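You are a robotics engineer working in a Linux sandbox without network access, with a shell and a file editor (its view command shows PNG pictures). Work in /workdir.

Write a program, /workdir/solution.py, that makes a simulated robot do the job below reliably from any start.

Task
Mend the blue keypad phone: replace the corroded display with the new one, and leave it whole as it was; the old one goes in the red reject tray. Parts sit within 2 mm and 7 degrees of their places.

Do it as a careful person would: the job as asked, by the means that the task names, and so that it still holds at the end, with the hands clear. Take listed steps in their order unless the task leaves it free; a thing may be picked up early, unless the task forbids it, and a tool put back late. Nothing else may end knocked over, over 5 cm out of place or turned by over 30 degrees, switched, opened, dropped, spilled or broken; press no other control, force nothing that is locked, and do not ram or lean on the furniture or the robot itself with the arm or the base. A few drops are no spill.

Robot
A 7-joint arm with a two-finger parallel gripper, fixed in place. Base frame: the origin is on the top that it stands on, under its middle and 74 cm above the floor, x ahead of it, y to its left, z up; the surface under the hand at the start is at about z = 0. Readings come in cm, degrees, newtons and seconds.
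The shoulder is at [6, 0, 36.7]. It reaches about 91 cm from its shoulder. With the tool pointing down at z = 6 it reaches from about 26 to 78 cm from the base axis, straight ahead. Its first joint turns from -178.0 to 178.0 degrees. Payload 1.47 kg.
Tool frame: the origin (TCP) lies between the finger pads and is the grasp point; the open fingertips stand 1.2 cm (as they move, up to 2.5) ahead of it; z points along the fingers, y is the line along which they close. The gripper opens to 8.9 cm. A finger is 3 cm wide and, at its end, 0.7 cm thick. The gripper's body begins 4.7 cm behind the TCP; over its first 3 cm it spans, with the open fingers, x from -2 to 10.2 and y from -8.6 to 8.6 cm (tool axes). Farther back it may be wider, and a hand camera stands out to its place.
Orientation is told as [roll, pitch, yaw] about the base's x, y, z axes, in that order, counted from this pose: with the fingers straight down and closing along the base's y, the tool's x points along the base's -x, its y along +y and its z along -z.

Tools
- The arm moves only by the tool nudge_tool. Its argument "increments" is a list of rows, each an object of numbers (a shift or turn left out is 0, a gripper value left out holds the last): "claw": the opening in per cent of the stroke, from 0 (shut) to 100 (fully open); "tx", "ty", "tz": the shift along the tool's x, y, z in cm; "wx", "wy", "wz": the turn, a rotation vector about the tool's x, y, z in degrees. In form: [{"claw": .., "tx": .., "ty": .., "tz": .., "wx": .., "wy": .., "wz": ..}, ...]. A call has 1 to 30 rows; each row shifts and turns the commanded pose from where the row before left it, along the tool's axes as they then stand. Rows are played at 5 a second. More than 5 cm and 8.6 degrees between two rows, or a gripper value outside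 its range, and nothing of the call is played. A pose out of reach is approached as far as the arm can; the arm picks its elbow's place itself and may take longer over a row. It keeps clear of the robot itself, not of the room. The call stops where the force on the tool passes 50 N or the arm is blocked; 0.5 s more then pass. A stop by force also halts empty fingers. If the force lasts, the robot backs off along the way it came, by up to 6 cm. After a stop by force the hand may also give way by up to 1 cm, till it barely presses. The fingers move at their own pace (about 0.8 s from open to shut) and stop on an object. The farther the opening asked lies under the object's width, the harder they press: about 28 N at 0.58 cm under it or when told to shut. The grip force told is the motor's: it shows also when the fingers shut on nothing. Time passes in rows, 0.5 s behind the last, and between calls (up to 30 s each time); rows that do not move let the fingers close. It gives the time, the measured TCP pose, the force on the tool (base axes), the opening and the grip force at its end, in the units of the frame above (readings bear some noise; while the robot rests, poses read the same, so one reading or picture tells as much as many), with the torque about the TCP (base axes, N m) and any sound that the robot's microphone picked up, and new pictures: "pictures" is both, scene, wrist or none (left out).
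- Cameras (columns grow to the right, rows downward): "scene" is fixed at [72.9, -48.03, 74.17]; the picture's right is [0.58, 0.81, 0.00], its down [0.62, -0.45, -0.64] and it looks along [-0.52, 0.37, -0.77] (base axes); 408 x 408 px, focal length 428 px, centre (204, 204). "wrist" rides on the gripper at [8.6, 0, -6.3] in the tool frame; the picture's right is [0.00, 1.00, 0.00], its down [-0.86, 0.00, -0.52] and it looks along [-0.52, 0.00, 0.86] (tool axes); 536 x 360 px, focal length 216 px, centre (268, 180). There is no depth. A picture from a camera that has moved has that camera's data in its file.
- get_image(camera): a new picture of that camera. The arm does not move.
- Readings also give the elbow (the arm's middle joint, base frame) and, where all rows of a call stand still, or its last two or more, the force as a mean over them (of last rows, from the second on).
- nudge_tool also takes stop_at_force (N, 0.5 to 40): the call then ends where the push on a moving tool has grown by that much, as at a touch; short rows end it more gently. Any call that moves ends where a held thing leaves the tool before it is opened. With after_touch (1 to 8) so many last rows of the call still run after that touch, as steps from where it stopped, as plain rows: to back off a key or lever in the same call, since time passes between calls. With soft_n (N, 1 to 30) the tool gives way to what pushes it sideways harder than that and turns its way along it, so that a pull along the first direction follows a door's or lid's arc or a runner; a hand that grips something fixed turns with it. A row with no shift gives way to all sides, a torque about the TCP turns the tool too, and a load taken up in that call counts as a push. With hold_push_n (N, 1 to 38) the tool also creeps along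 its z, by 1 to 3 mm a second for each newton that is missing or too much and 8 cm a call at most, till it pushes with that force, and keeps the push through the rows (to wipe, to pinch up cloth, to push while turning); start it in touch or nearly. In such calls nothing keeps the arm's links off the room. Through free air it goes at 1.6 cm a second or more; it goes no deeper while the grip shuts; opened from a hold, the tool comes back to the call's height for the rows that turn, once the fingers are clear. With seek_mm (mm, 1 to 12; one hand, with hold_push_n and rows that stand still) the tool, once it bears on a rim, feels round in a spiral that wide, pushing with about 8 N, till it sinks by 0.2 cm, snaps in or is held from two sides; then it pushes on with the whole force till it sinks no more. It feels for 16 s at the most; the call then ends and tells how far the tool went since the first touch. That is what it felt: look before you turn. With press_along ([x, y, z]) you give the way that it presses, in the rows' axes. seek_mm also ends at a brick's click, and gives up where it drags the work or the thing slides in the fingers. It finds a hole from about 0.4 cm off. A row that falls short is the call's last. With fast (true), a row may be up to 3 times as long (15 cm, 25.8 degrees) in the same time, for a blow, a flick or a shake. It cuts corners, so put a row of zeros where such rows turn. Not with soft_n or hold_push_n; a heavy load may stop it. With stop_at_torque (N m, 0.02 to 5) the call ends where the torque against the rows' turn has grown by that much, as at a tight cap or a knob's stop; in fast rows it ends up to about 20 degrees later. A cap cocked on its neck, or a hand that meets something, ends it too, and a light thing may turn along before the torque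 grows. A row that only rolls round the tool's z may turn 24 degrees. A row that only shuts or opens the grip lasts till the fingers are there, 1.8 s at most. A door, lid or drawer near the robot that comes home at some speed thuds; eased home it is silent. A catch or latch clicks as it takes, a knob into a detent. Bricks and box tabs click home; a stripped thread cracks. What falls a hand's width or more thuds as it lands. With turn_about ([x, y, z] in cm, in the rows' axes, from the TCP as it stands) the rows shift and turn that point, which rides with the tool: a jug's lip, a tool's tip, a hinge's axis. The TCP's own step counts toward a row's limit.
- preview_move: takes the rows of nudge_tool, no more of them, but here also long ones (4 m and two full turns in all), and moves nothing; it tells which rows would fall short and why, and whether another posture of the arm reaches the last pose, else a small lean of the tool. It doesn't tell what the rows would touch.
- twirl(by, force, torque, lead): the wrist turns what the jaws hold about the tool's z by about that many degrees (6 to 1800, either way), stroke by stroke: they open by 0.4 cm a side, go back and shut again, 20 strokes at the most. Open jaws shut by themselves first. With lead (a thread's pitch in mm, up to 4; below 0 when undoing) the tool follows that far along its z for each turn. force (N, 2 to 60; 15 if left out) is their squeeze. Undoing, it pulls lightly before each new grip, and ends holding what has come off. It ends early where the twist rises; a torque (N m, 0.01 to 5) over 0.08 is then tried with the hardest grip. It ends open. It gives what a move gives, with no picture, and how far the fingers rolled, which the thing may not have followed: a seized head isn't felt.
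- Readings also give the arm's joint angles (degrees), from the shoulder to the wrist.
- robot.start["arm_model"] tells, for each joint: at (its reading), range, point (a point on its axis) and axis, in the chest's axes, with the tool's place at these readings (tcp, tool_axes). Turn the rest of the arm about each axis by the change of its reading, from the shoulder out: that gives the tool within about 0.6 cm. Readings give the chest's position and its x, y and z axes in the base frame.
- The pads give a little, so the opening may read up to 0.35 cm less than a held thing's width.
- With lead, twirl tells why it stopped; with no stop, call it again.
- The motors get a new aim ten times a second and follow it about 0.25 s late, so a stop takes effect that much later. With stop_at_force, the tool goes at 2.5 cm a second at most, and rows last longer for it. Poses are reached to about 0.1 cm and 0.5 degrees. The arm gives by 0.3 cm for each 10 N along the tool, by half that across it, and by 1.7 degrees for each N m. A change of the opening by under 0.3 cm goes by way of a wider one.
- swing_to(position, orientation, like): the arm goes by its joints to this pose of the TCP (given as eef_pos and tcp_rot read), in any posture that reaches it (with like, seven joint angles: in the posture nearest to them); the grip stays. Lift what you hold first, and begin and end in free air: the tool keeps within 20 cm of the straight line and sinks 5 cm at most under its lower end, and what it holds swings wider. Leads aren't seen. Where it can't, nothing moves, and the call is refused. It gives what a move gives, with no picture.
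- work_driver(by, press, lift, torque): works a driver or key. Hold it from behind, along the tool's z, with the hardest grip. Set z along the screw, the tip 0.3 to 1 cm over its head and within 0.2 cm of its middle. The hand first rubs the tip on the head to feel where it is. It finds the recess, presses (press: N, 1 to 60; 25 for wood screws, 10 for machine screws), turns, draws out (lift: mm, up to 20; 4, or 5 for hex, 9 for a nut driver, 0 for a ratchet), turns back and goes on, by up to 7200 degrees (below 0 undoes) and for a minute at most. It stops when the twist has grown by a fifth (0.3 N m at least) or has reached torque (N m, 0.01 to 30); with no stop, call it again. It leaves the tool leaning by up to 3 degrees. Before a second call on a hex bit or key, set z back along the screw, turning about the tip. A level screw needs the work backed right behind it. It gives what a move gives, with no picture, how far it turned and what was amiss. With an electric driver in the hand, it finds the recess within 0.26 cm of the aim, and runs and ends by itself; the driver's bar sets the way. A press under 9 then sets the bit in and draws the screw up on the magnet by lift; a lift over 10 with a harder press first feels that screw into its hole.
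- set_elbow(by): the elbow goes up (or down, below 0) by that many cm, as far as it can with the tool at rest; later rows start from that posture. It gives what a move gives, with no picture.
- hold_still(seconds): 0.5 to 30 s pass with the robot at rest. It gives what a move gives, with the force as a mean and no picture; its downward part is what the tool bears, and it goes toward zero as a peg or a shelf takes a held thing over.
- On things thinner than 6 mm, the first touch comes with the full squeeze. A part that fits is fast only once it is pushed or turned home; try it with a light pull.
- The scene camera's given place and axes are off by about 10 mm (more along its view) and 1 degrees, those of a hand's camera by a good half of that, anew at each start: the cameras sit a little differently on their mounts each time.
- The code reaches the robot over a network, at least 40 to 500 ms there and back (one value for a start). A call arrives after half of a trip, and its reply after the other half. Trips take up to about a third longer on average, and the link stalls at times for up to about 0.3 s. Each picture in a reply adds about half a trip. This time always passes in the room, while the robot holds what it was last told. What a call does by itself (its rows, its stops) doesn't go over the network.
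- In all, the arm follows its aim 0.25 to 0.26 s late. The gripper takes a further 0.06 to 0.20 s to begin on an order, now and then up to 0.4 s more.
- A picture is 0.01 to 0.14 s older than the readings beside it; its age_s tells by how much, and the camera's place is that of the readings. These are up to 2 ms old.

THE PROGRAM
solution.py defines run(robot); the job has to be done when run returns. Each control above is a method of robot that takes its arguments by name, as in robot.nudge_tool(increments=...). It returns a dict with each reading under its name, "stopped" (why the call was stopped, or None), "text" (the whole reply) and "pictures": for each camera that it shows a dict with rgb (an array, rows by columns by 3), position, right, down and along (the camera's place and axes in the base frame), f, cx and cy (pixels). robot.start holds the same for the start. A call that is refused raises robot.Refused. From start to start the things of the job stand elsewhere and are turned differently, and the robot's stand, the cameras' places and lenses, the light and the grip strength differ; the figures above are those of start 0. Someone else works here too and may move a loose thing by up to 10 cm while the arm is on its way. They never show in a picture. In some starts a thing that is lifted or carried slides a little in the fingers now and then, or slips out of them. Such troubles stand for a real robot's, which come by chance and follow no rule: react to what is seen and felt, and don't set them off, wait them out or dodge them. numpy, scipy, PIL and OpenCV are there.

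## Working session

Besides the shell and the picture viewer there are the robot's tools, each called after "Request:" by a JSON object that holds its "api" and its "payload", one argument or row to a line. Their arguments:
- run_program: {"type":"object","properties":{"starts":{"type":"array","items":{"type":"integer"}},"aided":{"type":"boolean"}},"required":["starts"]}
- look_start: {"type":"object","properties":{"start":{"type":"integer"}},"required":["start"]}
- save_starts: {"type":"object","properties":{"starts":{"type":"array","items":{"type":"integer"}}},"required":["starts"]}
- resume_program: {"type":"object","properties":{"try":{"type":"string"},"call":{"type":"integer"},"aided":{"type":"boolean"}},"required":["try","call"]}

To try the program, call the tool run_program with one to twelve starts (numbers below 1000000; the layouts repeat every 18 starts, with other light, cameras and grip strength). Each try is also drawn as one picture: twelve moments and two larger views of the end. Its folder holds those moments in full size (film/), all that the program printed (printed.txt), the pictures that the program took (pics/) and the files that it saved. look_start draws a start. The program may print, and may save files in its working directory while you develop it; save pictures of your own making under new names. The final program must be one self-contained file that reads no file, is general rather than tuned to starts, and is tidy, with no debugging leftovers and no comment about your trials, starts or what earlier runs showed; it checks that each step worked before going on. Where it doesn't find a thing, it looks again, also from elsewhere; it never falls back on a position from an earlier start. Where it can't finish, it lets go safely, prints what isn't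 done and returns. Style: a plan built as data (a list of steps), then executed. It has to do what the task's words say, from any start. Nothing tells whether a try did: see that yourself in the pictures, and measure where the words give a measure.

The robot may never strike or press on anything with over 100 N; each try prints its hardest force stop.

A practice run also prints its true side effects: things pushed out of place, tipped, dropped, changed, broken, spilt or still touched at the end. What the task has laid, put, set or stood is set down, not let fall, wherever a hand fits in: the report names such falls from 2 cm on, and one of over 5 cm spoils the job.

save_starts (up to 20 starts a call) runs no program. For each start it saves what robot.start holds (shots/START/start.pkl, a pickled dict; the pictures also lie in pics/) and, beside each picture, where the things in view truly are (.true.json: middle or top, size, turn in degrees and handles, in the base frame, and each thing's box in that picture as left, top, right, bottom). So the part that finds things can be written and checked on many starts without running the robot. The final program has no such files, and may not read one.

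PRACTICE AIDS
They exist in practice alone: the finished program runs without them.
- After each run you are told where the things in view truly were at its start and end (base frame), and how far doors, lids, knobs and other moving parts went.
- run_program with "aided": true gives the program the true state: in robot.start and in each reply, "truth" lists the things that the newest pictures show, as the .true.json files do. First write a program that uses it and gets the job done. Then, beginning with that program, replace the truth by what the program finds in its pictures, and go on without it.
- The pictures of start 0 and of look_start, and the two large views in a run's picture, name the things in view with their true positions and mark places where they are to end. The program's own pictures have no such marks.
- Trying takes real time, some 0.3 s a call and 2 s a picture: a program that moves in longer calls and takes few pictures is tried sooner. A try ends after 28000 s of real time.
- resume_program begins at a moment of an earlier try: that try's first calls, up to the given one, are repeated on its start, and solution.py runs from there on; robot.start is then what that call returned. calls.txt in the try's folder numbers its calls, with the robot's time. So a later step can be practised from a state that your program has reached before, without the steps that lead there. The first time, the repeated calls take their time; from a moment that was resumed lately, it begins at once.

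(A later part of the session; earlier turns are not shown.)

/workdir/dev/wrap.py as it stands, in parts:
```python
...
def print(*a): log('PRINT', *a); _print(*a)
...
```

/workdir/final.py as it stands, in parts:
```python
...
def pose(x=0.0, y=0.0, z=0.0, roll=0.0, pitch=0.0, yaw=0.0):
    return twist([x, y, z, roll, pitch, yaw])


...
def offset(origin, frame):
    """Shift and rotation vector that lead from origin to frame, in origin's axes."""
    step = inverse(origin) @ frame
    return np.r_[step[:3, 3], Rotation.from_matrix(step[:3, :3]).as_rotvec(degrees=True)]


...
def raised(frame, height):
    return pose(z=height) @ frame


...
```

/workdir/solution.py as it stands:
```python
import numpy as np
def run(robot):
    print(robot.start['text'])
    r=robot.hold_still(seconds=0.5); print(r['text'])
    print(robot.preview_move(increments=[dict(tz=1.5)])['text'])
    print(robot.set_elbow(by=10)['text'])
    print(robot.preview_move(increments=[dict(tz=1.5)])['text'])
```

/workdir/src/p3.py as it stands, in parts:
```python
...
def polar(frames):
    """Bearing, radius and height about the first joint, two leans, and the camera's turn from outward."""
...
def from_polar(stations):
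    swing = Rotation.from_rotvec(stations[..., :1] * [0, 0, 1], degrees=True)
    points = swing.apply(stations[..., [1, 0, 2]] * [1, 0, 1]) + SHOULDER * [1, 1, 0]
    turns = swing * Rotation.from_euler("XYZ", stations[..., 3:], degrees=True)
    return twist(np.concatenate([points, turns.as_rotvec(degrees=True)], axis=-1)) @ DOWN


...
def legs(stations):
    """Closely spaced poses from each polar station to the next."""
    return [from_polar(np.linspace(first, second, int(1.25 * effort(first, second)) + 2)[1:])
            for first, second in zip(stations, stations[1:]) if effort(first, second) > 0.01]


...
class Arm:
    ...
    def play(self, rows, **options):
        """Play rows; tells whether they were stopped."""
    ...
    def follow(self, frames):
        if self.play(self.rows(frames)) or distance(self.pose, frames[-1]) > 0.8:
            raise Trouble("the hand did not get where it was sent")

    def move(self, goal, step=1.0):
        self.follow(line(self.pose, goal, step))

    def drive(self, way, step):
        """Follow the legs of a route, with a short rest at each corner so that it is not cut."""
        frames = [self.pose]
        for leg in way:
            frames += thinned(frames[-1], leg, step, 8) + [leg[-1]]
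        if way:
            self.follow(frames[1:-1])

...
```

```bash
cd /workdir && cat dev/lib.py | head -70; for i in 7 8 9; do echo ---- $i; cat dev/e$i.py; done; cat runs/008_start0/printed.txt | head -60; cat dev/kin.py
```

```text
import numpy as np, cv2, pickle, json
from scipy.spatial.transform import Rotation as Rot
R0=np.diag([-1.,1,-1])
def rmat(rpy): return Rot.from_euler('xyz',rpy,degrees=True).as_matrix()@R0
def rpy(R): return Rot.from_matrix(R@R0).as_euler('xyz',degrees=True)
def Rz(a): return Rot.from_euler('z',a,degrees=True).as_matrix()
def Ry(a): return Rot.from_euler('y',a,degrees=True).as_matrix()
def Rx(a): return Rot.from_euler('x',a,degrees=True).as_matrix()
class Arm:
    def __init__(s,robot):
        s.r=robot; s.last=robot.start; s.n=0
        s.p=np.array(s.last['eef_pos'],float); s.R=rmat(s.last['tcp_rot'])
    def sync(s):
        s.p=np.array(s.last['eef_pos'],float); s.R=rmat(s.last['tcp_rot'])
    def rows(s,p,R,step=4.0,astep=8.0):
        p=np.array(p,float)
        rv=Rot.from_matrix(s.R.T@R).as_rotvec(degrees=True)
        n=int(max(1,np.ceil(np.linalg.norm(p-s.p)/step),np.ceil(np.linalg.norm(rv)/astep)))
        out=[];Rc=s.R.copy();d=(p-s.p)/n;dR=Rot.from_rotvec(rv/n,degrees=True).as_matrix()
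        for i in range(n):
            t=Rc.T@d
            out.append(dict(tx=t[0],ty=t[1],tz=t[2],wx=rv[0]/n,wy=rv[1]/n,wz=rv[2]/n)); Rc=Rc@dR
        return [{k:float(v) for k,v in r.items()} for r in out]
    def go(s,p,R=None,step=4.0,astep=8.0,claw=None,show=True,**kw):
        R=s.R if R is None else R
        rows=s.rows(p,R,step,astep)
        if claw is not None: rows[0]['claw']=float(claw)
        while rows:
            s.last=s.r.nudge_tool(increments=rows[:30],**kw); rows=rows[30:]
            if s.last['stopped']: break
        s.p=np.array(p,float); s.R=R
        if show: s.show(p)
        if s.last['stopped']: s.sync()
        return s.last
    def show(s,tag=''):
        l=s.last
        print(np.round(tag,2) if not isinstance(tag,str) else tag,'->',l['eef_pos'],l['tcp_rot'],'F',l['contact_force'],'T',l['wrist_torque'],'w',l['width'],l['finger_force'],(l['stopped'] or '')[:60],[x for x in l['text'].split('\n') if not x.startswith(('joints allow','stopped in')) and x.split(':')[0] not in ('t','eef_pos','tcp_rot','contact_force','wrist_torque','width','finger_force','joint angles','elbow','chest position','chest axes')])
    def claw(s,c,n=1):
        s.last=s.r.nudge_tool(increments=[{'claw':float(c)}]*n); s.show('claw %.1f'%c); return s.last
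    def pic(s,name,cam='wrist'):
        o=s.r.get_image(camera=cam)
        pickle.dump(dict(pic=o['pictures'][cam],truth=o.get('truth'),last={k:v for k,v in s.last.items() if k!='pictures'}),open(name+'.pkl','wb'))
        if o.get('truth') is not None: s.truth=o['truth']
        return o
    def cam_pose(s,target,along,down,dist):
        along=np.array(along,float);along/=np.linalg.norm(along)
        down=np.array(down,float);down-=along*(down@along);down/=np.linalg.norm(down)
        right=np.cross(down,along)
        C=np.array([[0,1,0],[-.8556,0,-.5176],[-.5176,0,.8556]]).T
        R=np.array([right,down,along]).T@C.T
        R=Rot.from_matrix(R).as_matrix()
        return np.array(target)-along*dist-R@np.array([8.6,0,-6.3]),R
def tip(w): return float(np.interp(w,[0,2.67,4.01,4.87,5.81,7.1,8.87],[2.43,2.5,2.42,2.33,2.15,1.85,1.22]))
def pct(w): return max(0,min(100,w/8.9*100))
def tr(o,names=None):
    for t in o.get('truth') or []:
        if t['name'] in('leaflet','tray','red reject tray','small parts board'): continue
        print('   TRUTH',t['name'],t.get('centre'),t['size'],t['yaw'],t.get('tilt'),t.get('foot_top_z'))
def fine(a,p,R=None,n=3):
    p=np.array(p,float)
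    a.go(p,R,show=False)
    for i in range(n):
        e=p-np.array(a.last['eef_pos'])
        if np.abs(e).max()<0.025: break
        a.go(a.p+e,show=False)
    a.show('fine %d'%i)
def item(o,n): return [t for t in o['truth'] if t['name']==n][0]
def down_log(a,z1,f=4,dz=0.05):
    while a.p[2]>z1:
        a.go(a.p-[0,0,dz],show=False)
---- 7
def run(robot):
    a=Arm(robot)
    a.go([54.2,-9.5,7],Rz(17)@R0,claw=pct(5))
    fine(a,[54.2,-9.5,1.45+tip(3.8)])
    a.claw(pct(3.2),4); a.pic('g0')
    a.go([54.2,-9.5,7]); 
    a.go([32,-10,7],R0); a.pic('g1')
    fine(a,[32,-10,2.45+tip(3.8)]); a.pic('g2')
    down_log(a,4.2)
    a.claw(pct(4.5),2)
    a.go([35,-10,7],claw=pct(5.2)); tr(a.pic('in0'))
    # board
    a.go([49.15,-2.52,7]); fine(a,[49.15,-2.52,2.7])
    down_log(a,2.0,f=1.5)
    a.claw(pct(3.9),4)
    a.go([49.15,-2.52,7]); tr(a.pic('g3'))
    a.go([35.05,-10,7]); fine(a,[35.05,-10,2.95+tip(4.5)]); tr(a.pic('g4'))
    down_log(a,4.2)
    a.claw(pct(5.3),2)
    a.go([35,-10,7],claw=pct(6.5)); tr(a.pic('in1'))
---- 8
def run(robot):
    a=Arm(robot); f=open('log.txt','w')
    def L(*x): print(*x,file=f,flush=True)
    def st(tag): l=a.last; L('  ',tag,l['eef_pos'],l['contact_force'],l['width'],l['finger_force'],(l['stopped'] or '')[:50])
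    a.show=lambda *x:None
    for k,(off,w,lean,roll,push) in enumerate([((-1.0,-0.6),2.6,0,0,0),((-1.0,-0.6),2.6,0,0,4),((-0.5,0),4.5,25,0,0),((-0.5,0),4.5,25,0,4),((-0.5,0),4.5,-15,0,4),((-0.5,0),4.5,0,5,4)]):
        a.sync()
        a.go([49.15,-2.52,7],R0,claw=pct(w+0.6))
        t=item(a.pic('x'),'red circuit board'); L('=====',off,w,lean,roll,push,t['centre'],t['yaw'])
        R=Rz(t['yaw'])@R0@Ry(lean)@Rx(roll); c=np.array(t['centre'])+Rz(t['yaw'])@[off[0]-0.1,off[1],0]
        low=R@[1.5*np.sign(-lean),0,2.4]; x,y=(c-low)[:2]; z=-low[2]
        fine(a,[x,y,z+0.8],R)
        a.go([x,y,z-0.5],step=0.1,stop_at_force=2); st('touch')
        if push: a.last=robot.nudge_tool(increments=[{}]*3+[{'claw':pct(w-.6)}]*5,hold_push_n=push)
        else: a.claw(pct(w-.6),4)
        st('shut'); a.sync(); z=a.p[2]
        a.go([x,y,z+1.2],step=0.3); st('lift'); t=item(a.pic('l%d'%k),'red circuit board'); L(t['centre'],t['yaw'],t['tilt'])
        a.go([x,y,z-0.5],step=0.1,stop_at_force=2)
        a.claw(pct(w+.6),2)
---- 9
def run(robot):
    a=Arm(robot); W={}
    def upd(o):
        for t in o.get('truth') or []: W[t['name']]=t
    upd(robot.start)
    t=W['blue battery cover']; o=np.array(t['centre'][:2]+[0.]); yaw=t['yaw']; Rp=Rz(yaw); R=Rp@R0
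    def P(x,y,z): return o+Rp@[x,y,z]
    n=[0]
    def chk(tag,name):
        n[0]+=1; r=a.pic('%02d_%s'%(n[0],tag)); upd(r); t=W.get(name)
        Rm=rmat(a.last['tcp_rot'])
        print('CHK',tag,name,'inhand',np.round(Rm.T@(np.array(t['centre'])-a.last['eef_pos']),2),'yaw',round(t['yaw']-a.last['tcp_rot'][2],1),'tilt',t['tilt'],'w',a.last['width'],a.last['finger_force'])
    def go(p,R=None,**k):
        a.go(p,R,show=False,**k)
        x=[x for x in a.last['text'].split('\n') if x.startswith(('heard','the '))]
        if x or (a.last['stopped'] and 'changed by' not in a.last['stopped']): print('  EVENT',a.last['t'],a.last['stopped'],x,a.last['eef_pos'],a.last['width'])
    def fine(p,R=None):
        go(p,R)
        for i in range(3):
            e=p-np.array(a.last['eef_pos'])
            if np.abs(e).max()<0.04: break
            go(a.p+e)
        a.p=a.p
    def claw(w,n=3):
        a.last=robot.nudge_tool(increments=[{'claw':pct(w)}]*n)
        if a.last['stopped']: print('  EVENT',a.last['stopped']); a.sync()
    def move(name,src,Rs,w,dst,zc,force):
        go([src[0],src[1],zc+tip(w)],Rs,claw=pct(w+1)); fine(src+[0,0,tip(w)]); claw(w-0.6)
        got=np.array(a.last['eef_pos'])
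        go(a.p+[0,0,0.8],step=0.1)
        go([src[0],src[1],zc+tip(w)]); chk('up',name)
        go([dst[0],dst[1],zc+tip(w)],R); chk('over',name)
        fine(dst+[0,0,tip(w)+0.6]); chk('near',name)
        go(a.p-[0,0,1.5],step=0.1,stop_at_force=3); z1=a.last['eef_pos'][2]-tip(w)
        if force>3:
            go(a.p-[0,0,1.5],step=0.1,stop_at_force=force)
        print('  set',name,'z touch %.2f end %.2f want %.2f'%(z1,a.last['eef_pos'][2]-tip(w),dst[2]))
        put=np.array(a.last['eef_pos'])
        claw(w+1,2); go([dst[0],dst[1],zc+tip(w)]); chk('left',name)
        return got-[0,0,tip(w)],put-[0,0,tip(w)]
    go(P(0,0,20),R)
    c=move('blue battery cover',P(0,0,3.4),R,5.6,P(0,-12,0.1),5,3)
    h=move('grey inner housing',P(0,0,2.3),R,5.4,P(14,-12,0.4),5,3)
    b=move('red circuit board',P(0,0,2.15),R,4.5,P(16,-12,1.7),4,3)
    t=W['red reject tray']
    d=move('corroded display',P(-3,0,2.15),R,3.8,np.array(t['centre'][:2]+[.55]),4,3)
    go(P(12,0,10)); upd(a.pic('nd')); t=W['new display']
    go(np.array(t['centre'][:2]+[8]),Rz(t['yaw'])@R0); upd(a.pic('nd2')); t=W['new display']
    move('new display',np.array(t['centre'][:2]+[1.45]),Rz(t['yaw'])@R0,3.8,d[0],4,3)
    move('red circuit board',b[1],R,4.5,b[0],4,3)
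    move('grey inner housing',h[1],R,5.4,h[0],5,25)
    move('blue battery cover',c[1],R,5.6,c[0],5,25)
    go(P(0,0,15))
[54.2 -9.5  7. ] -> [54.2, -9.6, 6.95] [-0.1, 0.1, 16.9] F [-0.3, -0.8, 0.3] T [0.01, 0.01, 0.0] w 5.0 0.1  []
fine 2 -> [54.23, -9.52, 3.83] [-0.1, 0.0, 16.8] F [1.2, -0.2, 0.0] T [0.03, 0.04, -0.02] w 5.0 0.0  []
claw 36.0 -> [54.17, -9.48, 3.89] [-0.1, 0.0, 16.8] F [0.0, 0.2, 0.1] T [0.0, -0.02, 0.01] w 3.8 26.5  ['mean force: [-0.15, 0.11, 0.37]']
[54.2 -9.5  7. ] -> [54.18, -9.55, 6.92] [-0.1, 0.0, 16.9] F [-0.4, 0.1, 0.0] T [0.01, 0.01, 0.0] w 3.8 27.0  []
[ 32 -10   7] -> [31.91, -9.99, 6.93] [-0.2, -0.2, -0.1] F [0.5, 0.0, -0.2] T [-0.03, 0.01, -0.01] w 3.8 26.9  []
fine 2 -> [31.94, -10.04, 4.87] [-0.1, -0.1, -0.1] F [-0.4, 0.8, 0.7] T [-0.02, -0.04, 0.0] w 3.8 26.9  []
   cmd 4.87 [31.98, -10.04, 4.77] [0.1, 0.0, -0.1] [0.02, 0.04, 0.03] []
   cmd 4.82 [31.98, -10.04, 4.77] [-0.9, -0.7, 0.3] [-0.04, 0.01, 0.03] []
   cmd 4.77 [31.97, -10.05, 4.66] [-0.8, 0.1, 0.6] [0.0, -0.03, -0.03] []
   cmd 4.72 [31.97, -10.05, 4.66] [-0.1, 0.4, -0.3] [-0.01, 0.01, 0.0] []
   cmd 4.67 [31.98, -10.03, 4.63] [-0.1, 0.9, 2.4] [-0.05, -0.07, -0.01] []
   cmd 4.62 [31.98, -10.03, 4.63] [1.3, 1.3, 1.2] [-0.03, -0.08, 0.05] []
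   cmd 4.57 [31.98, -10.03, 4.63] [0.5, 1.5, 2.2] [-0.03, -0.07, 0.03] []
   cmd 4.52 [31.98, -10.01, 4.61] [-1.5, 2.4, 5.7] [-0.1, -0.08, 0.01] []
claw 50.6 -> [31.98, -10.01, 4.62] [-0.3, -0.3, -0.1] F [0.2, 0.3, 0.6] T [-0.02, 0.0, 0.0] w 4.5 0.0  ['mean force: [0.06, 0.1, 0.27]']
[ 35 -10   7] -> [34.99, -9.99, 6.91] [0.0, 0.1, -0.1] F [-0.6, -0.9, 0.0] T [-0.01, 0.01, 0.04] w 5.19 0.0  []
   TRUTH keypad [37.6, -10.0, 2.2] [4.6, 4.2, 0.5] 0.0 0 [2.0, 2.5]
   TRUTH new display [32.0, -10.0, 2.2] [4.4, 3.8, 0.5] 0.0 0 [2.0, 2.5]
   TRUTH red circuit board [49.2, -2.5, 0.2] [11.2, 4.5, 0.4] 0.0 0 [0.0, 0.4]
   TRUTH round speaker [45.3, -2.6, 0.4] [1.8, 1.8, 0.5] 0.0 0 [0.1, 0.6]
   TRUTH purple keypad-phone battery [50.8, -21.0, 1.7] [5.4, 3.8, 0.6] 0.0 0 [1.5, 2.0]
   TRUTH phone fascia [35.0, -10.0, 2.2] [12.2, 5.4, 1.2] 0.0 0 [1.6, 2.8]
   TRUTH grey inner housing [48.9, -21.0, 0.9] [12.2, 5.4, 1.7] 0.0 0 [0.0, 1.7]
   TRUTH blue battery cover [35.0, -21.1, 0.4] [12.2, 5.6, 0.8] 0.0 0 [0.0, 0.8]
[49.15 -2.52  7.  ] -> [49.18, -2.48, 6.83] [0.0, 0.3, -0.1] F [-0.4, -0.3, -0.4] T [-0.01, 0.02, 0.04] w 5.19 0.0  []
fine 2 -> [49.1, -2.5, 2.74] [0.0, 0.1, -0.1] F [-0.8, 0.6, -0.2] T [0.04, -0.02, -0.01] w 5.19 0.0  []
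   cmd 2.76 [49.09, -2.49, 2.66] [-0.8, 1.1, -0.8] [0.02, 0.0, -0.02] []
   cmd 2.71 [49.09, -2.49, 2.65] [0.1, -0.1, 0.3] [0.02, -0.04, 0.01] []
   cmd 2.66 [49.09, -2.49, 2.65] [0.8, 1.1, -1.3] [0.01, -0.02, 0.0] []
   cmd 2.61 [49.1, -2.5, 2.55] [-0.2, -0.8, 0.6] [-0.02, 0.0, 0.02] []
   cmd 2.56 [49.1, -2.5, 2.55] [0.6, 0.1, -0.8] [-0.02, 0.0, 0.03] []
   cmd 2.51 [49.12, -2.48, 2.45] [0.0, -0.3, 0.6] [-0.01, -0.03, 0.01] []
   cmd 2.46 [49.12, -2.48, 2.45] [0.4, 0.0, -0.9] [-0.01, 0.01, 0.01] []
   cmd 2.41 [49.11, -2.5, 2.35] [-0.7, -0.9, -0.2] [0.0, 0.02, -0.01] []
   cmd 2.36 [49.11, -2.5, 2.34] [0.8, 0.1, -0.2] [-0.02, 0.04, -0.05] []
   cmd 2.31 [49.13, -2.48, 2.26] [0.8, 0.7, 0.3] [0.01, -0.02, 0.0] []
   cmd 2.26 [49.12, -2.48, 2.26] [0.4, 0.5, 0.5] [-0.03, 0.01, -0.01] []
   cmd 2.21 [49.12, -2.48, 2.26] [-1.2, 0.1, 2.9] [0.01, -0.04, -0.03] []
claw 43.8 -> [49.23, -2.5, 2.57] [0.1, -0.1, 0.0] F [0.1, -0.7, -0.2] T [0.04, 0.01, -0.02] w 3.92 0.1 stopped in row 2: the held thing left the tool; the commande ['mean force: [-0.49, 0.5, 5.68]']
[49.15 -2.52  7.  ] -> [49.23, -2.52, 7.34] [0.1, -0.2, 0.0] F [0.3, 0.1, -1.1] T [-0.01, -0.01, 0.03] w 3.92 0.0  []
   TRUTH keypad [37.6, -10.0, 2.2] [4.6, 4.2, 0.5] 0.0 0 [2.0, 2.5]
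   TRUTH new display [32.0, -10.0, 2.2] [4.4, 3.8, 0.5] 0.0 0 [2.0, 2.5]
   TRUTH red circuit board [49.2, -2.4, 0.2] [11.2, 4.5, 0.4] 0.0 0 [0.0, 0.4]
   TRUTH round speaker [45.3, -2.4, 0.4] [1.8, 1.8, 0.5] 1.0 0 [0.1, 0.6]
   TRUTH purple keypad-phone battery [50.8, -21.0, 1.7] [5.4, 3.8, 0.6] 0.0 0 [1.5, 2.0]
   TRUTH phone fascia [35.0, -10.0, 2.2] [12.2, 5.4, 1.2] 0.0 0 [1.6, 2.8]
   TRUTH grey inner housing [48.9, -21.0, 0.9] [12.2, 5.4, 1.7] 0.0 0 [0.0, 1.7]
   TRUTH blue battery cover [35.0, -21.1, 0.4] [12.2, 5.6, 0.8] 0.0 0 [0.0, 0.8]
[ 35.05 -10.     7.  ] -> [35.19, -9.92, 7.19] [0.1, -0.3, 0.0] F [0.2, 0.6, -0.1] T [-0.03, 0.02, -0.04] w 3.92 0.2  []
fine 2 -> [35.08, -9.99, 5.34] [0.1, -0.2, 0.0] F [-0.5, 0.5, -1.1] T [0.02, -0.03, -0.02] w 3.92 0.0  []
   TRUTH keypad [37.6, -10.0, 2.2] [4.6, 4.2, 0.5] 0.0 0 [2.0, 2.5]
   TRUTH new display [32.0, -10.0, 2.2] [4.4, 3.8, 0.5] 0.0 0 [2.0, 2.5]
   TRUTH red circuit board [49.2, -2.4, 0.2] [11.2, 4.5, 0.4] 0.0 0 [0.0, 0.4]
   TRUTH round speaker [45.3, -2.4, 0.4] [1.8, 1.8, 0.5] 1.0 0 [0.1, 0.6]
   TRUTH purple keypad-phone battery [50.8, -21.0, 1.7] [5.4, 3.8, 0.6] 0.0 0 [1.5, 2.0]
   TRUTH phone fascia [35.0, -10.0, 2.2] [12.2, 5.4, 1.2] 0.0 0 [1.6, 2.8]
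   TRUTH grey inner housing [48.9, -21.0, 0.9] [12.2, 5.4, 1.7] 0.0 0 [0.0, 1.7]
   TRUTH blue battery cover [35.0, -21.1, 0.4] [12.2, 5.6, 0.8] 0.0 0 [0.0, 0.8]
   cmd 5.04 [35.15, -10.06, 5.33] [0.6, -0.2, 0.2] [0.01, 0.01, 0.02] []
   cmd 4.99 [35.16, -10.08, 5.25] [-0.6, 0.5, 0.4] [-0.03, 0.02, -0.01] []
import numpy as np
from scipy.spatial.transform import Rotation as Rot
class Kin:
    def __init__(s,start):
        m=start['arm_model']; s.at=np.array(m['at']); s.lim=np.array(m['range'])
        s.pt=np.array(m['point'])+[0,0,36.7]; s.ax=np.array(m['axis']); s.ax/=np.linalg.norm(s.ax,axis=1)[:,None]
        s.tcp=np.array(m['tcp'])+[0,0,36.7]; s.Rt=np.array(m['tool_axes']).T
    def fk(s,q):
        R=np.eye(3);t=np.zeros(3);P=[];A=[]
        for i in range(7):
            P.append(R@s.pt[i]+t);A.append(R@s.ax[i])
            r=Rot.from_rotvec(s.ax[i]*np.radians(q[i]-s.at[i])).as_matrix()
            t=t+R@(s.pt[i]-r@s.pt[i]);R=R@r
        return R@s.tcp+t,R@s.Rt,np.array(P),np.array(A)
```

```bash
cd /workdir && cat > dev/e17.py <<'E'
def run(robot):
    np.set_printoptions(precision=2, suppress=True, linewidth=200)
    f=open('log.txt','w')
    def L(*x): print(*x,file=f,flush=True)
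    arm=Arm(robot); last={}
    rd=arm.read
    def read(r): last.update(r); rd(r)
    arm.read=read; last.update(robot.start)
    def J(tag): L(tag,np.array(last['joint angles']),np.array(last['elbow']),polar(arm.pose))
    J('start')
    s=polar(arm.pose)
    arm.read(robot.set_elbow(by=20)); J('elbow'); L(last['text'])
    arm.drive(legs([s,np.r_[s[:3],0,0,0]]),4.5); J('turned')
    arm.read(robot.set_elbow(by=20)); J('elbow'); L(last['text'])
    for r,psi in((26,40),(31,-20)):
        goal=from_polar(np.array([s[0],r,9,0,0,psi]))
        arm.drive(legs([polar(arm.pose),polar(goal)]),4.5); J('low')
        def miss(): return np.r_[arm.pose[:3,3]-goal[:3,3],offset(goal,arm.pose)[3:]]
        L('arrive',miss())
        for k in range(4):
            arm.play([dict(tz=-.3)]*2); a=miss(); arm.play([dict(tz=.3)]*2); L('peck',a,miss())
        for k in range(8):
            arm.play([dict(tz=-.3,tx=.02),dict(tz=-.3),dict(tz=.3),dict(tz=.3)]); L('peck +x',miss())
        for k in range(8):
            arm.play([dict(tz=-.3,ty=.02),dict(tz=-.3),dict(tz=.3),dict(tz=.3)]); L('peck +y',miss())
        for k in range(6):
            arm.play([dict(tz=-.3,wz=.1),dict(tz=-.3),dict(tz=.3),dict(tz=.3)]); L('peck +wz',miss())
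        for k in range(6):
            arm.play([dict(tz=.1)],stop_at_force=2.5); L('down .1',miss())
        for k in range(3):
            arm.play([dict(tz=.15)]*2,stop_at_force=2.5); L('down .15x2',miss())
        for k in range(3):
            arm.play([dict(tz=.3)],stop_at_force=2.5); L('down .3',miss())
        arm.play([dict(tz=-2)])
        for k in range(6):
            arm.follow([raised(goal,.6),raised(goal,.6),raised(goal,.3),goal]); L('servo',miss())
E
cat src/p[1-3].py dev/e17.py > solution.py
```

```text
(no output)
```

Request:
{"api": "run_program", "payload": {
  "starts": [16]
}}

```text
start 16: the program ran to its end; ended at 126 s after 103 calls; force stops 0; side effects: none; picture: runs/025_start16/film.png
truly, at the start (base frame, cm): new display middle [56.5, 7.8, 1.6], turned -32.0 degrees; phone fascia middle [35.0, 10.0, 2.2], turned 0.0 degrees; grey inner housing middle [35.0, 10.0, 2.7], turned 0.0 degrees; blue battery cover middle [35.0, 10.0, 3.7], turned 0.0 degrees; tray top [16.5, 14.2, 0.4], turned 15.0 degrees; leaflet middle [35.0, 32.4, 13.3], turned 0.0 degrees; small parts board middle [56.5, 7.8, 0.7], turned -32.0 degrees; red reject tray middle [16.5, 14.2, 1.0], turned 15.0 degrees
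truly, at the end (base frame, cm): new display middle [56.5, 7.8, 1.6], turned -32.0 degrees; phone fascia middle [35.0, 10.0, 2.2], turned 0.0 degrees; grey inner housing middle [35.0, 10.0, 2.7], turned 0.0 degrees; blue battery cover middle [35.0, 10.0, 3.7], turned 0.0 degrees; tray top [16.5, 14.2, 0.4], turned 15.0 degrees; red reject tray middle [16.5, 14.2, 1.0], turned 15.0 degrees; leaflet middle [35.0, 32.4, 13.3], turned 0.0 degrees; small parts board middle [56.5, 7.8, 0.7], turned -32.0 degrees
```

```bash
cd /workdir && cat runs/025*/log.txt
```

```text
start [  94.3  -38.   -63.9  130.3  -35.5   72.4 -131.7] [ 12.22 -15.92  61.22] [ 18.73  39.4   32.17  -0.    -0.   161.27]
elbow [  62.5  -18.8  -40.2  132.3  -13.5   62.9 -150. ] [ 6.61 -6.7  66.03] [ 18.72  39.35  32.16   0.     0.   161.28]
t: 1.3
eef_pos: [43.27, 12.63, 32.16]
tcp_rot: [0.0, 0.0, 0.0]
contact_force: [-0.7, 0.5, 0.5]
wrist_torque: [-0.01, 0.01, -0.04]
width: 8.9
finger_force: 0.1
joint angles: [62.5, -18.8, -40.2, 132.3, -13.5, 62.9, -150.0]
elbow: [6.61, -6.7, 66.03]
out of reach, approached as far as the arm can: row 1
chest position: [-0.01, 0.02, 36.7]
chest axes: [[1.0, 0.0, 0.0], [0.0, 1.0, 0.0], [0.0, 0.0, 1.0]]
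turned [ 37.1 -14.5 -17.2 132.3  -4.6  61.8   3.8] [ 5.05 -2.75 66.43] [18.68 39.44 32.19  0.2   0.1   0.12]
elbow [ 37.1 -14.5 -17.2 132.3  -4.7  61.8   3.7] [ 4.89 -2.82 66.21] [18.71 39.44 32.2   0.1   0.1   0.19]
t: 8.0
eef_pos: [43.36, 12.65, 32.2]
tcp_rot: [-0.1, -0.1, -161.1]
contact_force: [-0.2, -0.5, -0.8]
wrist_torque: [-0.01, 0.0, -0.01]
width: 8.9
finger_force: 0.0
joint angles: [37.1, -14.5, -17.2, 132.3, -4.7, 61.8, 3.7]
elbow: [4.89, -2.82, 66.21]
out of reach, approached as far as the arm can: row 1
chest position: [-0.01, 0.02, 36.7]
chest axes: [[1.0, 0.0, 0.0], [0.0, 1.0, 0.0], [0.0, 0.0, 1.0]]
low [ 45.2  -0.7 -27.5 170.8  -3.1   9.8 -38.1] [10.65  1.4  65.82] [18.35 26.01  8.94 -0.22 -0.05 40.55]
arrive [ 0.07 -0.16 -0.06 -0.2  -0.1  -0.17]
peck [ 0.07 -0.15  0.55 -0.3  -0.1   0.03] [ 0.12 -0.03 -0.02 -0.3  -0.1  -0.07]
peck [ 0.11 -0.08  0.56 -0.3  -0.1   0.03] [ 0.1  -0.07 -0.09 -0.2  -0.1   0.03]
peck [ 0.13 -0.02  0.58 -0.3  -0.1   0.03] [ 0.06 -0.04  0.05 -0.3  -0.1   0.03]
peck [ 0.07 -0.03  0.56 -0.3  -0.1   0.03] [ 0.1   0.05 -0.03 -0.3  -0.1  -0.07]
peck +x [ 0.07 -0.01  0.02 -0.3  -0.1   0.03]
peck +x [ 0.04 -0.04 -0.01 -0.3  -0.1   0.03]
peck +x [ 0.08 -0.06 -0.02 -0.3  -0.1   0.03]
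peck +x [ 0.1   0.   -0.01 -0.2  -0.2   0.03]
peck +x [ 0.12  0.03  0.03 -0.3  -0.1   0.03]
peck +x [ 0.15  0.05  0.02 -0.3  -0.1   0.03]
peck +x [ 0.16  0.13  0.   -0.3  -0.1   0.03]
peck +x [ 0.14  0.12 -0.02 -0.3  -0.1   0.03]
peck +y [ 0.17  0.09  0.04 -0.3  -0.1   0.03]
peck +y [ 0.18  0.06 -0.05 -0.2  -0.2   0.03]
peck +y [ 0.21  0.07 -0.07 -0.2  -0.1   0.03]
peck +y [ 0.26  0.09  0.   -0.3  -0.1   0.03]
peck +y [ 0.2   0.01 -0.01 -0.2  -0.1   0.03]
peck +y [ 0.24  0.02 -0.03 -0.2  -0.1   0.03]
peck +y [ 0.22  0.02  0.04 -0.3  -0.1   0.03]
peck +y [ 0.32  0.    0.04 -0.3  -0.1   0.03]
peck +wz [ 0.28 -0.03 -0.04 -0.3  -0.1   0.03]
peck +wz [ 0.29  0.02 -0.01 -0.2  -0.2   0.03]
peck +wz [ 0.28  0.04  0.   -0.3  -0.1   0.43]
peck +wz [ 0.32 -0.01 -0.02 -0.3  -0.1   0.43]
peck +wz [ 0.26  0.04 -0.01 -0.3  -0.1   0.43]
peck +wz [ 0.31  0.   -0.04 -0.3  -0.1   0.43]
down .1 [ 0.33  0.   -0.16 -0.3  -0.1   0.43]
down .1 [ 0.25  0.07 -0.24 -0.3  -0.1   0.43]
down .1 [ 0.25  0.06 -0.35 -0.3  -0.1   0.43]
down .1 [ 0.25  0.04 -0.45 -0.3  -0.1   0.43]
down .1 [ 0.24  0.04 -0.56 -0.3  -0.2   0.53]
down .1 [ 0.25  0.05 -0.66 -0.3  -0.1   0.43]
down .15x2 [ 0.27  0.06 -0.92 -0.3  -0.1   0.43]
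down .15x2 [ 0.25  0.06 -1.2  -0.3  -0.1   0.43]
down .15x2 [ 0.25  0.04 -1.51 -0.3  -0.1   0.43]
down .3 [ 0.27  0.06 -1.81 -0.3  -0.1   0.43]
down .3 [ 0.23  0.05 -2.1  -0.2  -0.1   0.43]
down .3 [ 0.3   0.02 -2.38 -0.3  -0.1   0.43]
servo [-0.01 -0.02  0.03  0.1  -0.   -0.07]
servo [ 0.01  0.    0.02  0.1  -0.   -0.07]
servo [-0.01  0.    0.01  0.1   0.    0.43]
servo [ 0.04 -0.05 -0.04  0.1  -0.1  -0.07]
servo [-0.    0.08 -0.06  0.1  -0.   -0.17]
servo [-0.02 -0.03  0.02 -0.5   0.4  -0.17]
low [ 58.3   7.5 -35.3 160.5  17.7  14.4   7.6] [12.72  5.2  65.1 ] [ 18.73  31.04   9.03   0.01   0.32 -20.23]
arrive [ 0.04  0.02  0.03 -0.1  -0.3   0.23]
peck [ 0.    0.03  0.59 -0.1  -0.3   0.13] [-0.02  0.04  0.01 -0.1  -0.3   0.13]
peck [-0.07  0.05  0.59 -0.1  -0.3   0.13] [ 0.01  0.09 -0.05 -0.1  -0.3   0.13]
peck [-0.01  0.06  0.55 -0.1  -0.3   0.13] [-0.01  0.04  0.02 -0.1  -0.3   0.13]
peck [-0.01  0.03  0.55 -0.1  -0.3   0.13] [-0.02  0.02  0.   -0.1  -0.3   0.13]
peck +x [ 0.    0.07  0.01 -0.1  -0.3   0.13]
peck +x [-0.01  0.03  0.04 -0.1  -0.3   0.03]
peck +x [ 0.03  0.02 -0.12 -0.1  -0.4   0.13]
peck +x [ 0.02  0.04  0.03 -0.1  -0.3   0.13]
peck +x [ 0.15 -0.01  0.   -0.1  -0.4   0.13]
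peck +x [ 0.11  0.03 -0.07 -0.1  -0.4   0.13]
peck +x [ 0.12 -0.01 -0.08 -0.1  -0.4   0.13]
peck +x [ 0.11 -0.01 -0.01 -0.1  -0.3   0.13]
peck +y [ 0.2  -0.03 -0.01 -0.1  -0.4   0.13]
peck +y [ 0.11 -0.07 -0.06 -0.1  -0.4   0.13]
peck +y [ 0.12 -0.11 -0.08 -0.1  -0.4   0.13]
peck +y [ 0.16 -0.12 -0.02 -0.1  -0.4   0.13]
peck +y [ 0.17 -0.12  0.02 -0.1  -0.4   0.13]
peck +y [ 0.12 -0.17  0.01 -0.1  -0.4   0.13]
peck +y [ 0.19 -0.19 -0.04 -0.1  -0.4   0.13]
peck +y [ 0.19 -0.15 -0.04 -0.1  -0.4   0.13]
peck +wz [ 0.17 -0.14 -0.05 -0.1  -0.4   0.13]
peck +wz [ 0.18 -0.16 -0.04 -0.1  -0.3   0.53]
peck +wz [ 0.2  -0.2   0.05 -0.1  -0.3   0.53]
peck +wz [ 0.18 -0.15 -0.1  -0.1  -0.3   0.53]
peck +wz [ 0.17 -0.15 -0.09 -0.1  -0.3   0.53]
peck +wz [ 0.18 -0.14 -0.09 -0.1  -0.3   0.53]
down .1 [ 0.14 -0.16 -0.16 -0.1  -0.3   0.53]
down .1 [ 0.15 -0.15 -0.28 -0.1  -0.3   0.53]
down .1 [ 0.16 -0.13 -0.38 -0.1  -0.3   0.53]
down .1 [ 0.15 -0.13 -0.49 -0.1  -0.3   0.53]
down .1 [ 0.15 -0.17 -0.59 -0.1  -0.3   0.53]
down .1 [ 0.18 -0.15 -0.62 -0.1  -0.2   0.53]
down .15x2 [ 0.14 -0.14 -0.91 -0.1  -0.3   0.53]
down .15x2 [ 0.12 -0.1  -1.31 -0.1  -0.3   0.53]
down .15x2 [ 0.16 -0.1  -1.53 -0.1  -0.3   0.63]
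down .3 [ 0.08 -0.19 -1.82 -0.1  -0.3   0.93]
down .3 [ 0.12 -0.15 -2.13 -0.1  -0.3   0.93]
down .3 [ 0.14 -0.15 -2.45 -0.1  -0.3   0.93]
servo [ 0.11 -0.08  0.04  0.3   0.    0.03]
servo [ 0.01  0.03 -0.01 -0.4   0.2   0.03]
servo [-0.04  0.03 -0.01 -0.1  -0.3   0.03]
servo [ 0.04 -0.02  0.05  0.3   0.    0.03]
servo [-0.08  0.01 -0.08  0.3   0.    0.03]
servo [ 0.08 -0.    0.04 -0.4   0.2   0.13]
```

```bash
cd /workdir && cat > dev/e18.py <<'E'
def run(robot):
    np.set_printoptions(precision=2, suppress=True, linewidth=200)
    f=open('log.txt','w')
    def L(*x): print(*x,file=f,flush=True)
    arm=Arm(robot); last={}
    rd=arm.read
    def read(r): last.update(r); rd(r)
    arm.read=read; last.update(robot.start)
    def J(tag): L(tag,last['t'],np.array(last['joint angles']),np.array(last['elbow']),polar(arm.pose))
    def unwind(limit=200):
        q=np.array(last['joint angles']); s=polar(arm.pose)
        c=np.array([s[0],q[1]*np.cos(np.radians(q[2])),0,q[3],0,q[5]*np.cos(np.radians(q[4])),-s[5]])
        like=q+(c-q)*min(1,limit/np.abs(c-q).max())
        o=Rotation.from_matrix((arm.pose@pose(pitch=180))[:3,:3]).as_euler('xyz',degrees=True)
        before=arm.pose
        try: arm.read(robot.swing_to(position=arm.pose[:3,3].tolist(),orientation=o.tolist(),like=like.tolist()))
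        except robot.Refused as e: L('REFUSED',e)
        L('   like',like,offset(before,arm.pose)); J('unwound')
    J('start'); s=polar(arm.pose)
    for k in range(2): unwind(20)
    L(last['text'])
    unwind()
    def go(*st):
        arm.drive(legs([polar(arm.pose),np.array(st,float)]),4.5); J('go')
    go(s[0],s[1],s[2],0,0,0); unwind()
    go(s[0],26,9,0,0,0); unwind()
    go(s[0],26,9,0,0,45); unwind()
    go(s[0],22,9,0,0,45); go(s[0],22,9,0,0,135); unwind(20); unwind(20); unwind(20)
    go(s[0],22,9,0,0,0); unwind()
    go(s[0]+35,20,9,0,0,0); unwind()
    go(s[0],30,9,0,0,0); unwind()
    go(s[0]-10,50,9,0,0,-40); unwind()
    for r,psi in((26,40),(31,-20),(23,-60)):
        go(s[0],r,9,0,0,psi); unwind()
        goal=from_polar(np.array([s[0],r,8,0,0,psi]))
        def miss(): return np.r_[arm.pose[:3,3]-goal[:3,3],offset(goal,arm.pose)[3:]]
        for rep in range(2):
            arm.move(raised(goal,.9)); L('above',miss())
            for k in range(6):
                e=offset(arm.pose,goal)
                arm.play([dict(tx=e[0],ty=e[1]),dict(tz=.12)],stop_at_force=2.5); L('  creep',last['t'],miss())
        J('after')
E
cat src/p[1-3].py dev/e18.py > solution.py
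```

```text
(no output)
```

Request:
{"api": "run_program", "payload": {
  "starts": [16],
  "aided": true
}}

```text
start 16: the program crashed; ended at 32 s after 17 calls; force stops 0; side effects: none; picture: runs/026_start16/film.png
truly, at the start (base frame, cm): new display middle [56.5, 7.8, 1.6], turned -32.0 degrees; phone fascia middle [35.0, 10.0, 2.2], turned 0.0 degrees; grey inner housing middle [35.0, 10.0, 2.7], turned 0.0 degrees; blue battery cover middle [35.0, 10.0, 3.7], turned 0.0 degrees; tray top [16.5, 14.2, 0.4], turned 15.0 degrees; leaflet middle [35.0, 32.4, 13.3], turned 0.0 degrees; small parts board middle [56.5, 7.8, 0.7], turned -32.0 degrees; red reject tray middle [16.5, 14.2, 1.0], turned 15.0 degrees
truly, at the end (base frame, cm): new display middle [56.5, 7.8, 1.6], turned -32.0 degrees; phone fascia middle [35.0, 10.0, 2.2], turned 0.0 degrees; grey inner housing middle [35.0, 10.0, 2.7], turned 0.0 degrees; blue battery cover middle [35.0, 10.0, 3.7], turned 0.0 degrees; tray top [16.5, 14.2, 0.4], turned 15.0 degrees; red reject tray middle [16.5, 14.2, 1.0], turned 15.0 degrees; leaflet middle [35.0, 32.4, 13.3], turned 0.0 degrees; small parts board middle [56.5, 7.8, 0.7], turned -32.0 degrees
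Traceback (most recent call last):
  File "solution.py", line 704, in run
    go(s[0]+35,20,9,0,0,0); unwind()
    ~~^^^^^^^^^^^^^^^^^^^^
  File "solution.py", line 698, in go
    arm.drive(legs([polar(arm.pose),np.array(st,float)]),4.5); J('go')
    ~~~~~~~~~^^^^^^^^^^^^^^^^^^^^^^^^^^^^^^^^^^^^^^^^^^^^^^^^
  File "solution.py", line 641, in drive
    self.follow(frames[1:-1])
    ~~~~~~~~~~~^^^^^^^^^^^^^^
  File "solution.py", line 630, in follow
    raise Trouble("the hand did not get where it was sent")
<run_path>.Trouble: the hand did not get where it was sent
```

```bash
cd /workdir && cat runs/026*/log.txt
```

```text
start 0.0 [  94.3  -38.   -63.9  130.3  -35.5   72.4 -131.7] [ 12.22 -15.92  61.22] [ 18.73  39.4   32.17  -0.    -0.   161.27]
   like [  74.3   -32.37  -46.99  130.3   -26.1    68.84 -139.53] [ 0.01  0.02 -0.03  0.1   0.   -0.  ]
unwound 1.1 [  77.3  -24.2  -52.7  131.7  -21.1   65.2 -143.6] [ 8.31 -9.9  65.03] [ 18.76  39.39  32.2   -0.09   0.03 161.24]
   like [  57.3   -20.94  -34.69  131.7   -13.89   63.71 -149.63] [ 0.03 -0.02  0.04 -0.1   0.    0.  ]
unwound 2.3 [  56.6  -17.4  -35.   132.4  -11.1   62.4 -152. ] [ 5.93 -5.67 66.07] [ 18.75  39.36  32.16  -0.    -0.   161.25]
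t: 2.3
eef_pos: [43.27, 12.65, 32.16]
tcp_rot: [0.0, 0.0, 0.0]
contact_force: [-0.1, -1.1, 0.5]
wrist_torque: [0.01, 0.0, 0.03]
width: 8.9
finger_force: 0.1
joint angles: [56.6, -17.4, -35.0, 132.4, -11.1, 62.4, -152.0]
elbow: [5.93, -5.67, 66.07]
chest position: [-0.01, 0.02, 36.7]
chest axes: [[1.0, 0.0, 0.0], [0.0, 1.0, 0.0], [0.0, 0.0, 1.0]]
   like [  18.75  -14.25    0.    132.4     0.     61.23 -161.25] [ 0.01 -0.03  0.03 -0.1   0.    0.  ]
unwound 3.7 [  19.   -14.1   -0.3  132.7    0.    61.4 -161.3] [ 4.09 -0.75 66.42] [ 18.71  39.34  32.13   0.09  -0.03 161.29]
go 9.5 [  2.3 -14.6  15.3 132.6   4.5  61.6  -3.8] [ 3.84  1.42 66.43] [18.7  39.36 32.15  0.1  -0.   -0.  ]
   like [ 18.7  -14.08   0.   132.6    0.    61.41   0.  ] [ 0.02  0.04 -0.05 -0.   -0.   -0.1 ]
unwound 10.6 [ 17.5 -14.    1.  132.5   0.4  61.5  -0.5] [ 3.75 -0.42 66.9 ] [18.65 39.38 32.2   0.1   0.    0.15]
go 12.6 [ 17.   -0.7   1.7 171.    0.9   9.7  -1. ] [10.36  1.85 66.16] [18.62 25.86  8.93  0.1   0.1   0.18]
   like [ 18.62  -0.7    0.   171.     0.     9.7   -0.18] [ 0.02  0.01 -0.02  0.    0.1  -0.  ]
unwound 13.4 [ 17.   -0.8   1.7 171.1   0.8   9.7  -1. ] [10.36  1.85 66.16] [18.61 25.88  8.95  0.1   0.    0.19]
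go 15.5 [ 18.1  -0.8   0.8 170.8   0.6  10.  -45.3] [10.36  1.85 66.16] [18.78 25.97  8.99  0.07  0.07 44.82]
   like [ 18.78  -0.8    0.   170.8    0.    10.   -44.82] [ 0.01  0.   -0.   -0.    0.    0.1 ]
unwound 16.3 [ 18.   -0.8   0.8 170.8   0.6  10.  -45.2] [10.36  1.85 66.16] [18.79 25.98  8.99  0.07  0.07 44.71]
go 17.1 [ 18.2  -6.9   0.7 178.6   1.2   8.2 -46. ] [ 7.35  0.62 66.58] [18.52 21.95  8.98  0.07 -0.07 45.18]
go 20.6 [  31.9   -6.7  -18.3  178.2  -14.3    8.4 -126. ] [ 8.02 -0.31 66.3 ] [ 18.89  22.03   8.95   0.    -0.14 135.01]
   like [  18.89   -6.36    0.    178.2     0.      8.14 -135.01] [ 0.   -0.01  0.01  0.    0.1   0.1 ]
unwound 21.8 [  19.8   -6.6   -1.1  178.5   -0.4    8.1 -134.7] [ 7.53  0.44 66.6 ] [ 18.87  22.01   8.94   0.07  -0.07 134.93]
   like [  18.87   -6.6     0.    178.5     0.      8.1  -134.93] [-0.01 -0.   -0.    0.   -0.    0.  ]
unwound 22.5 [  19.7   -6.6   -1.1  178.5   -0.6    8.1 -134.6] [ 7.53  0.44 66.6 ] [ 18.84  22.02   8.94   0.07  -0.07 134.96]
   like [  18.84   -6.6     0.    178.5     0.      8.1  -134.96] [ 0.    0.01  0.    0.   -0.    0.  ]
unwound 23.3 [  19.7   -6.6   -1.1  178.5   -0.6    8.1 -134.6] [ 7.53  0.44 66.6 ] [ 18.86  22.02   8.94   0.07  -0.07 134.94]
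go 28.3 [  0.8  -6.7  25.1 178.   19.3   8.5 -12.2] [ 7.31  1.98 66.26] [18.81 21.99  8.91 -0.   -0.1  -0.01]
   like [ 18.81  -6.07   0.   178.     0.     8.02   0.01] [ 0.03  0.02  0.01 -0.1  -0.1  -0.2 ]
unwound 29.6 [ 18.3  -6.4   0.6 178.4   0.1   8.   -0.2] [ 7.5   0.74 66.4 ] [18.76 22.02  8.9  -0.1  -0.    0.24]
```

```bash
cd /workdir && sed -i 's/go(s\[0\]+35,20,9/go(s[0]+35,22,9/; /for k in range(2): unwind(20)/d; /go(s\[0\],26,9,0,0,45)/d; /go(s\[0\],22,9,0,0,45)/d' dev/e18.py && cat src/p[1-3].py dev/e18.py > solution.py
```

```text
(no output)
```

Request:
{"api": "run_program", "payload": {
  "starts": [16],
  "aided": true
}}

```text
start 16: the program ran to its end; ended at 71 s after 61 calls; force stops 0; side effects: none; picture: runs/027_start16/film.png
truly, at the start (base frame, cm): new display middle [56.5, 7.8, 1.6], turned -32.0 degrees; phone fascia middle [35.0, 10.0, 2.2], turned 0.0 degrees; grey inner housing middle [35.0, 10.0, 2.7], turned 0.0 degrees; blue battery cover middle [35.0, 10.0, 3.7], turned 0.0 degrees; tray top [16.5, 14.2, 0.4], turned 15.0 degrees; leaflet middle [35.0, 32.4, 13.3], turned 0.0 degrees; small parts board middle [56.5, 7.8, 0.7], turned -32.0 degrees; red reject tray middle [16.5, 14.2, 1.0], turned 15.0 degrees
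truly, at the end (base frame, cm): new display middle [56.5, 7.8, 1.6], turned -32.0 degrees; phone fascia middle [35.0, 10.0, 2.2], turned 0.0 degrees; grey inner housing middle [35.0, 10.0, 2.7], turned 0.0 degrees; blue battery cover middle [35.0, 10.0, 3.7], turned 0.0 degrees; tray top [16.5, 14.2, 0.4], turned 15.0 degrees; red reject tray middle [16.5, 14.2, 1.0], turned 15.0 degrees; leaflet middle [35.0, 32.4, 13.3], turned 0.0 degrees; small parts board middle [56.5, 7.8, 0.7], turned -32.0 degrees
```

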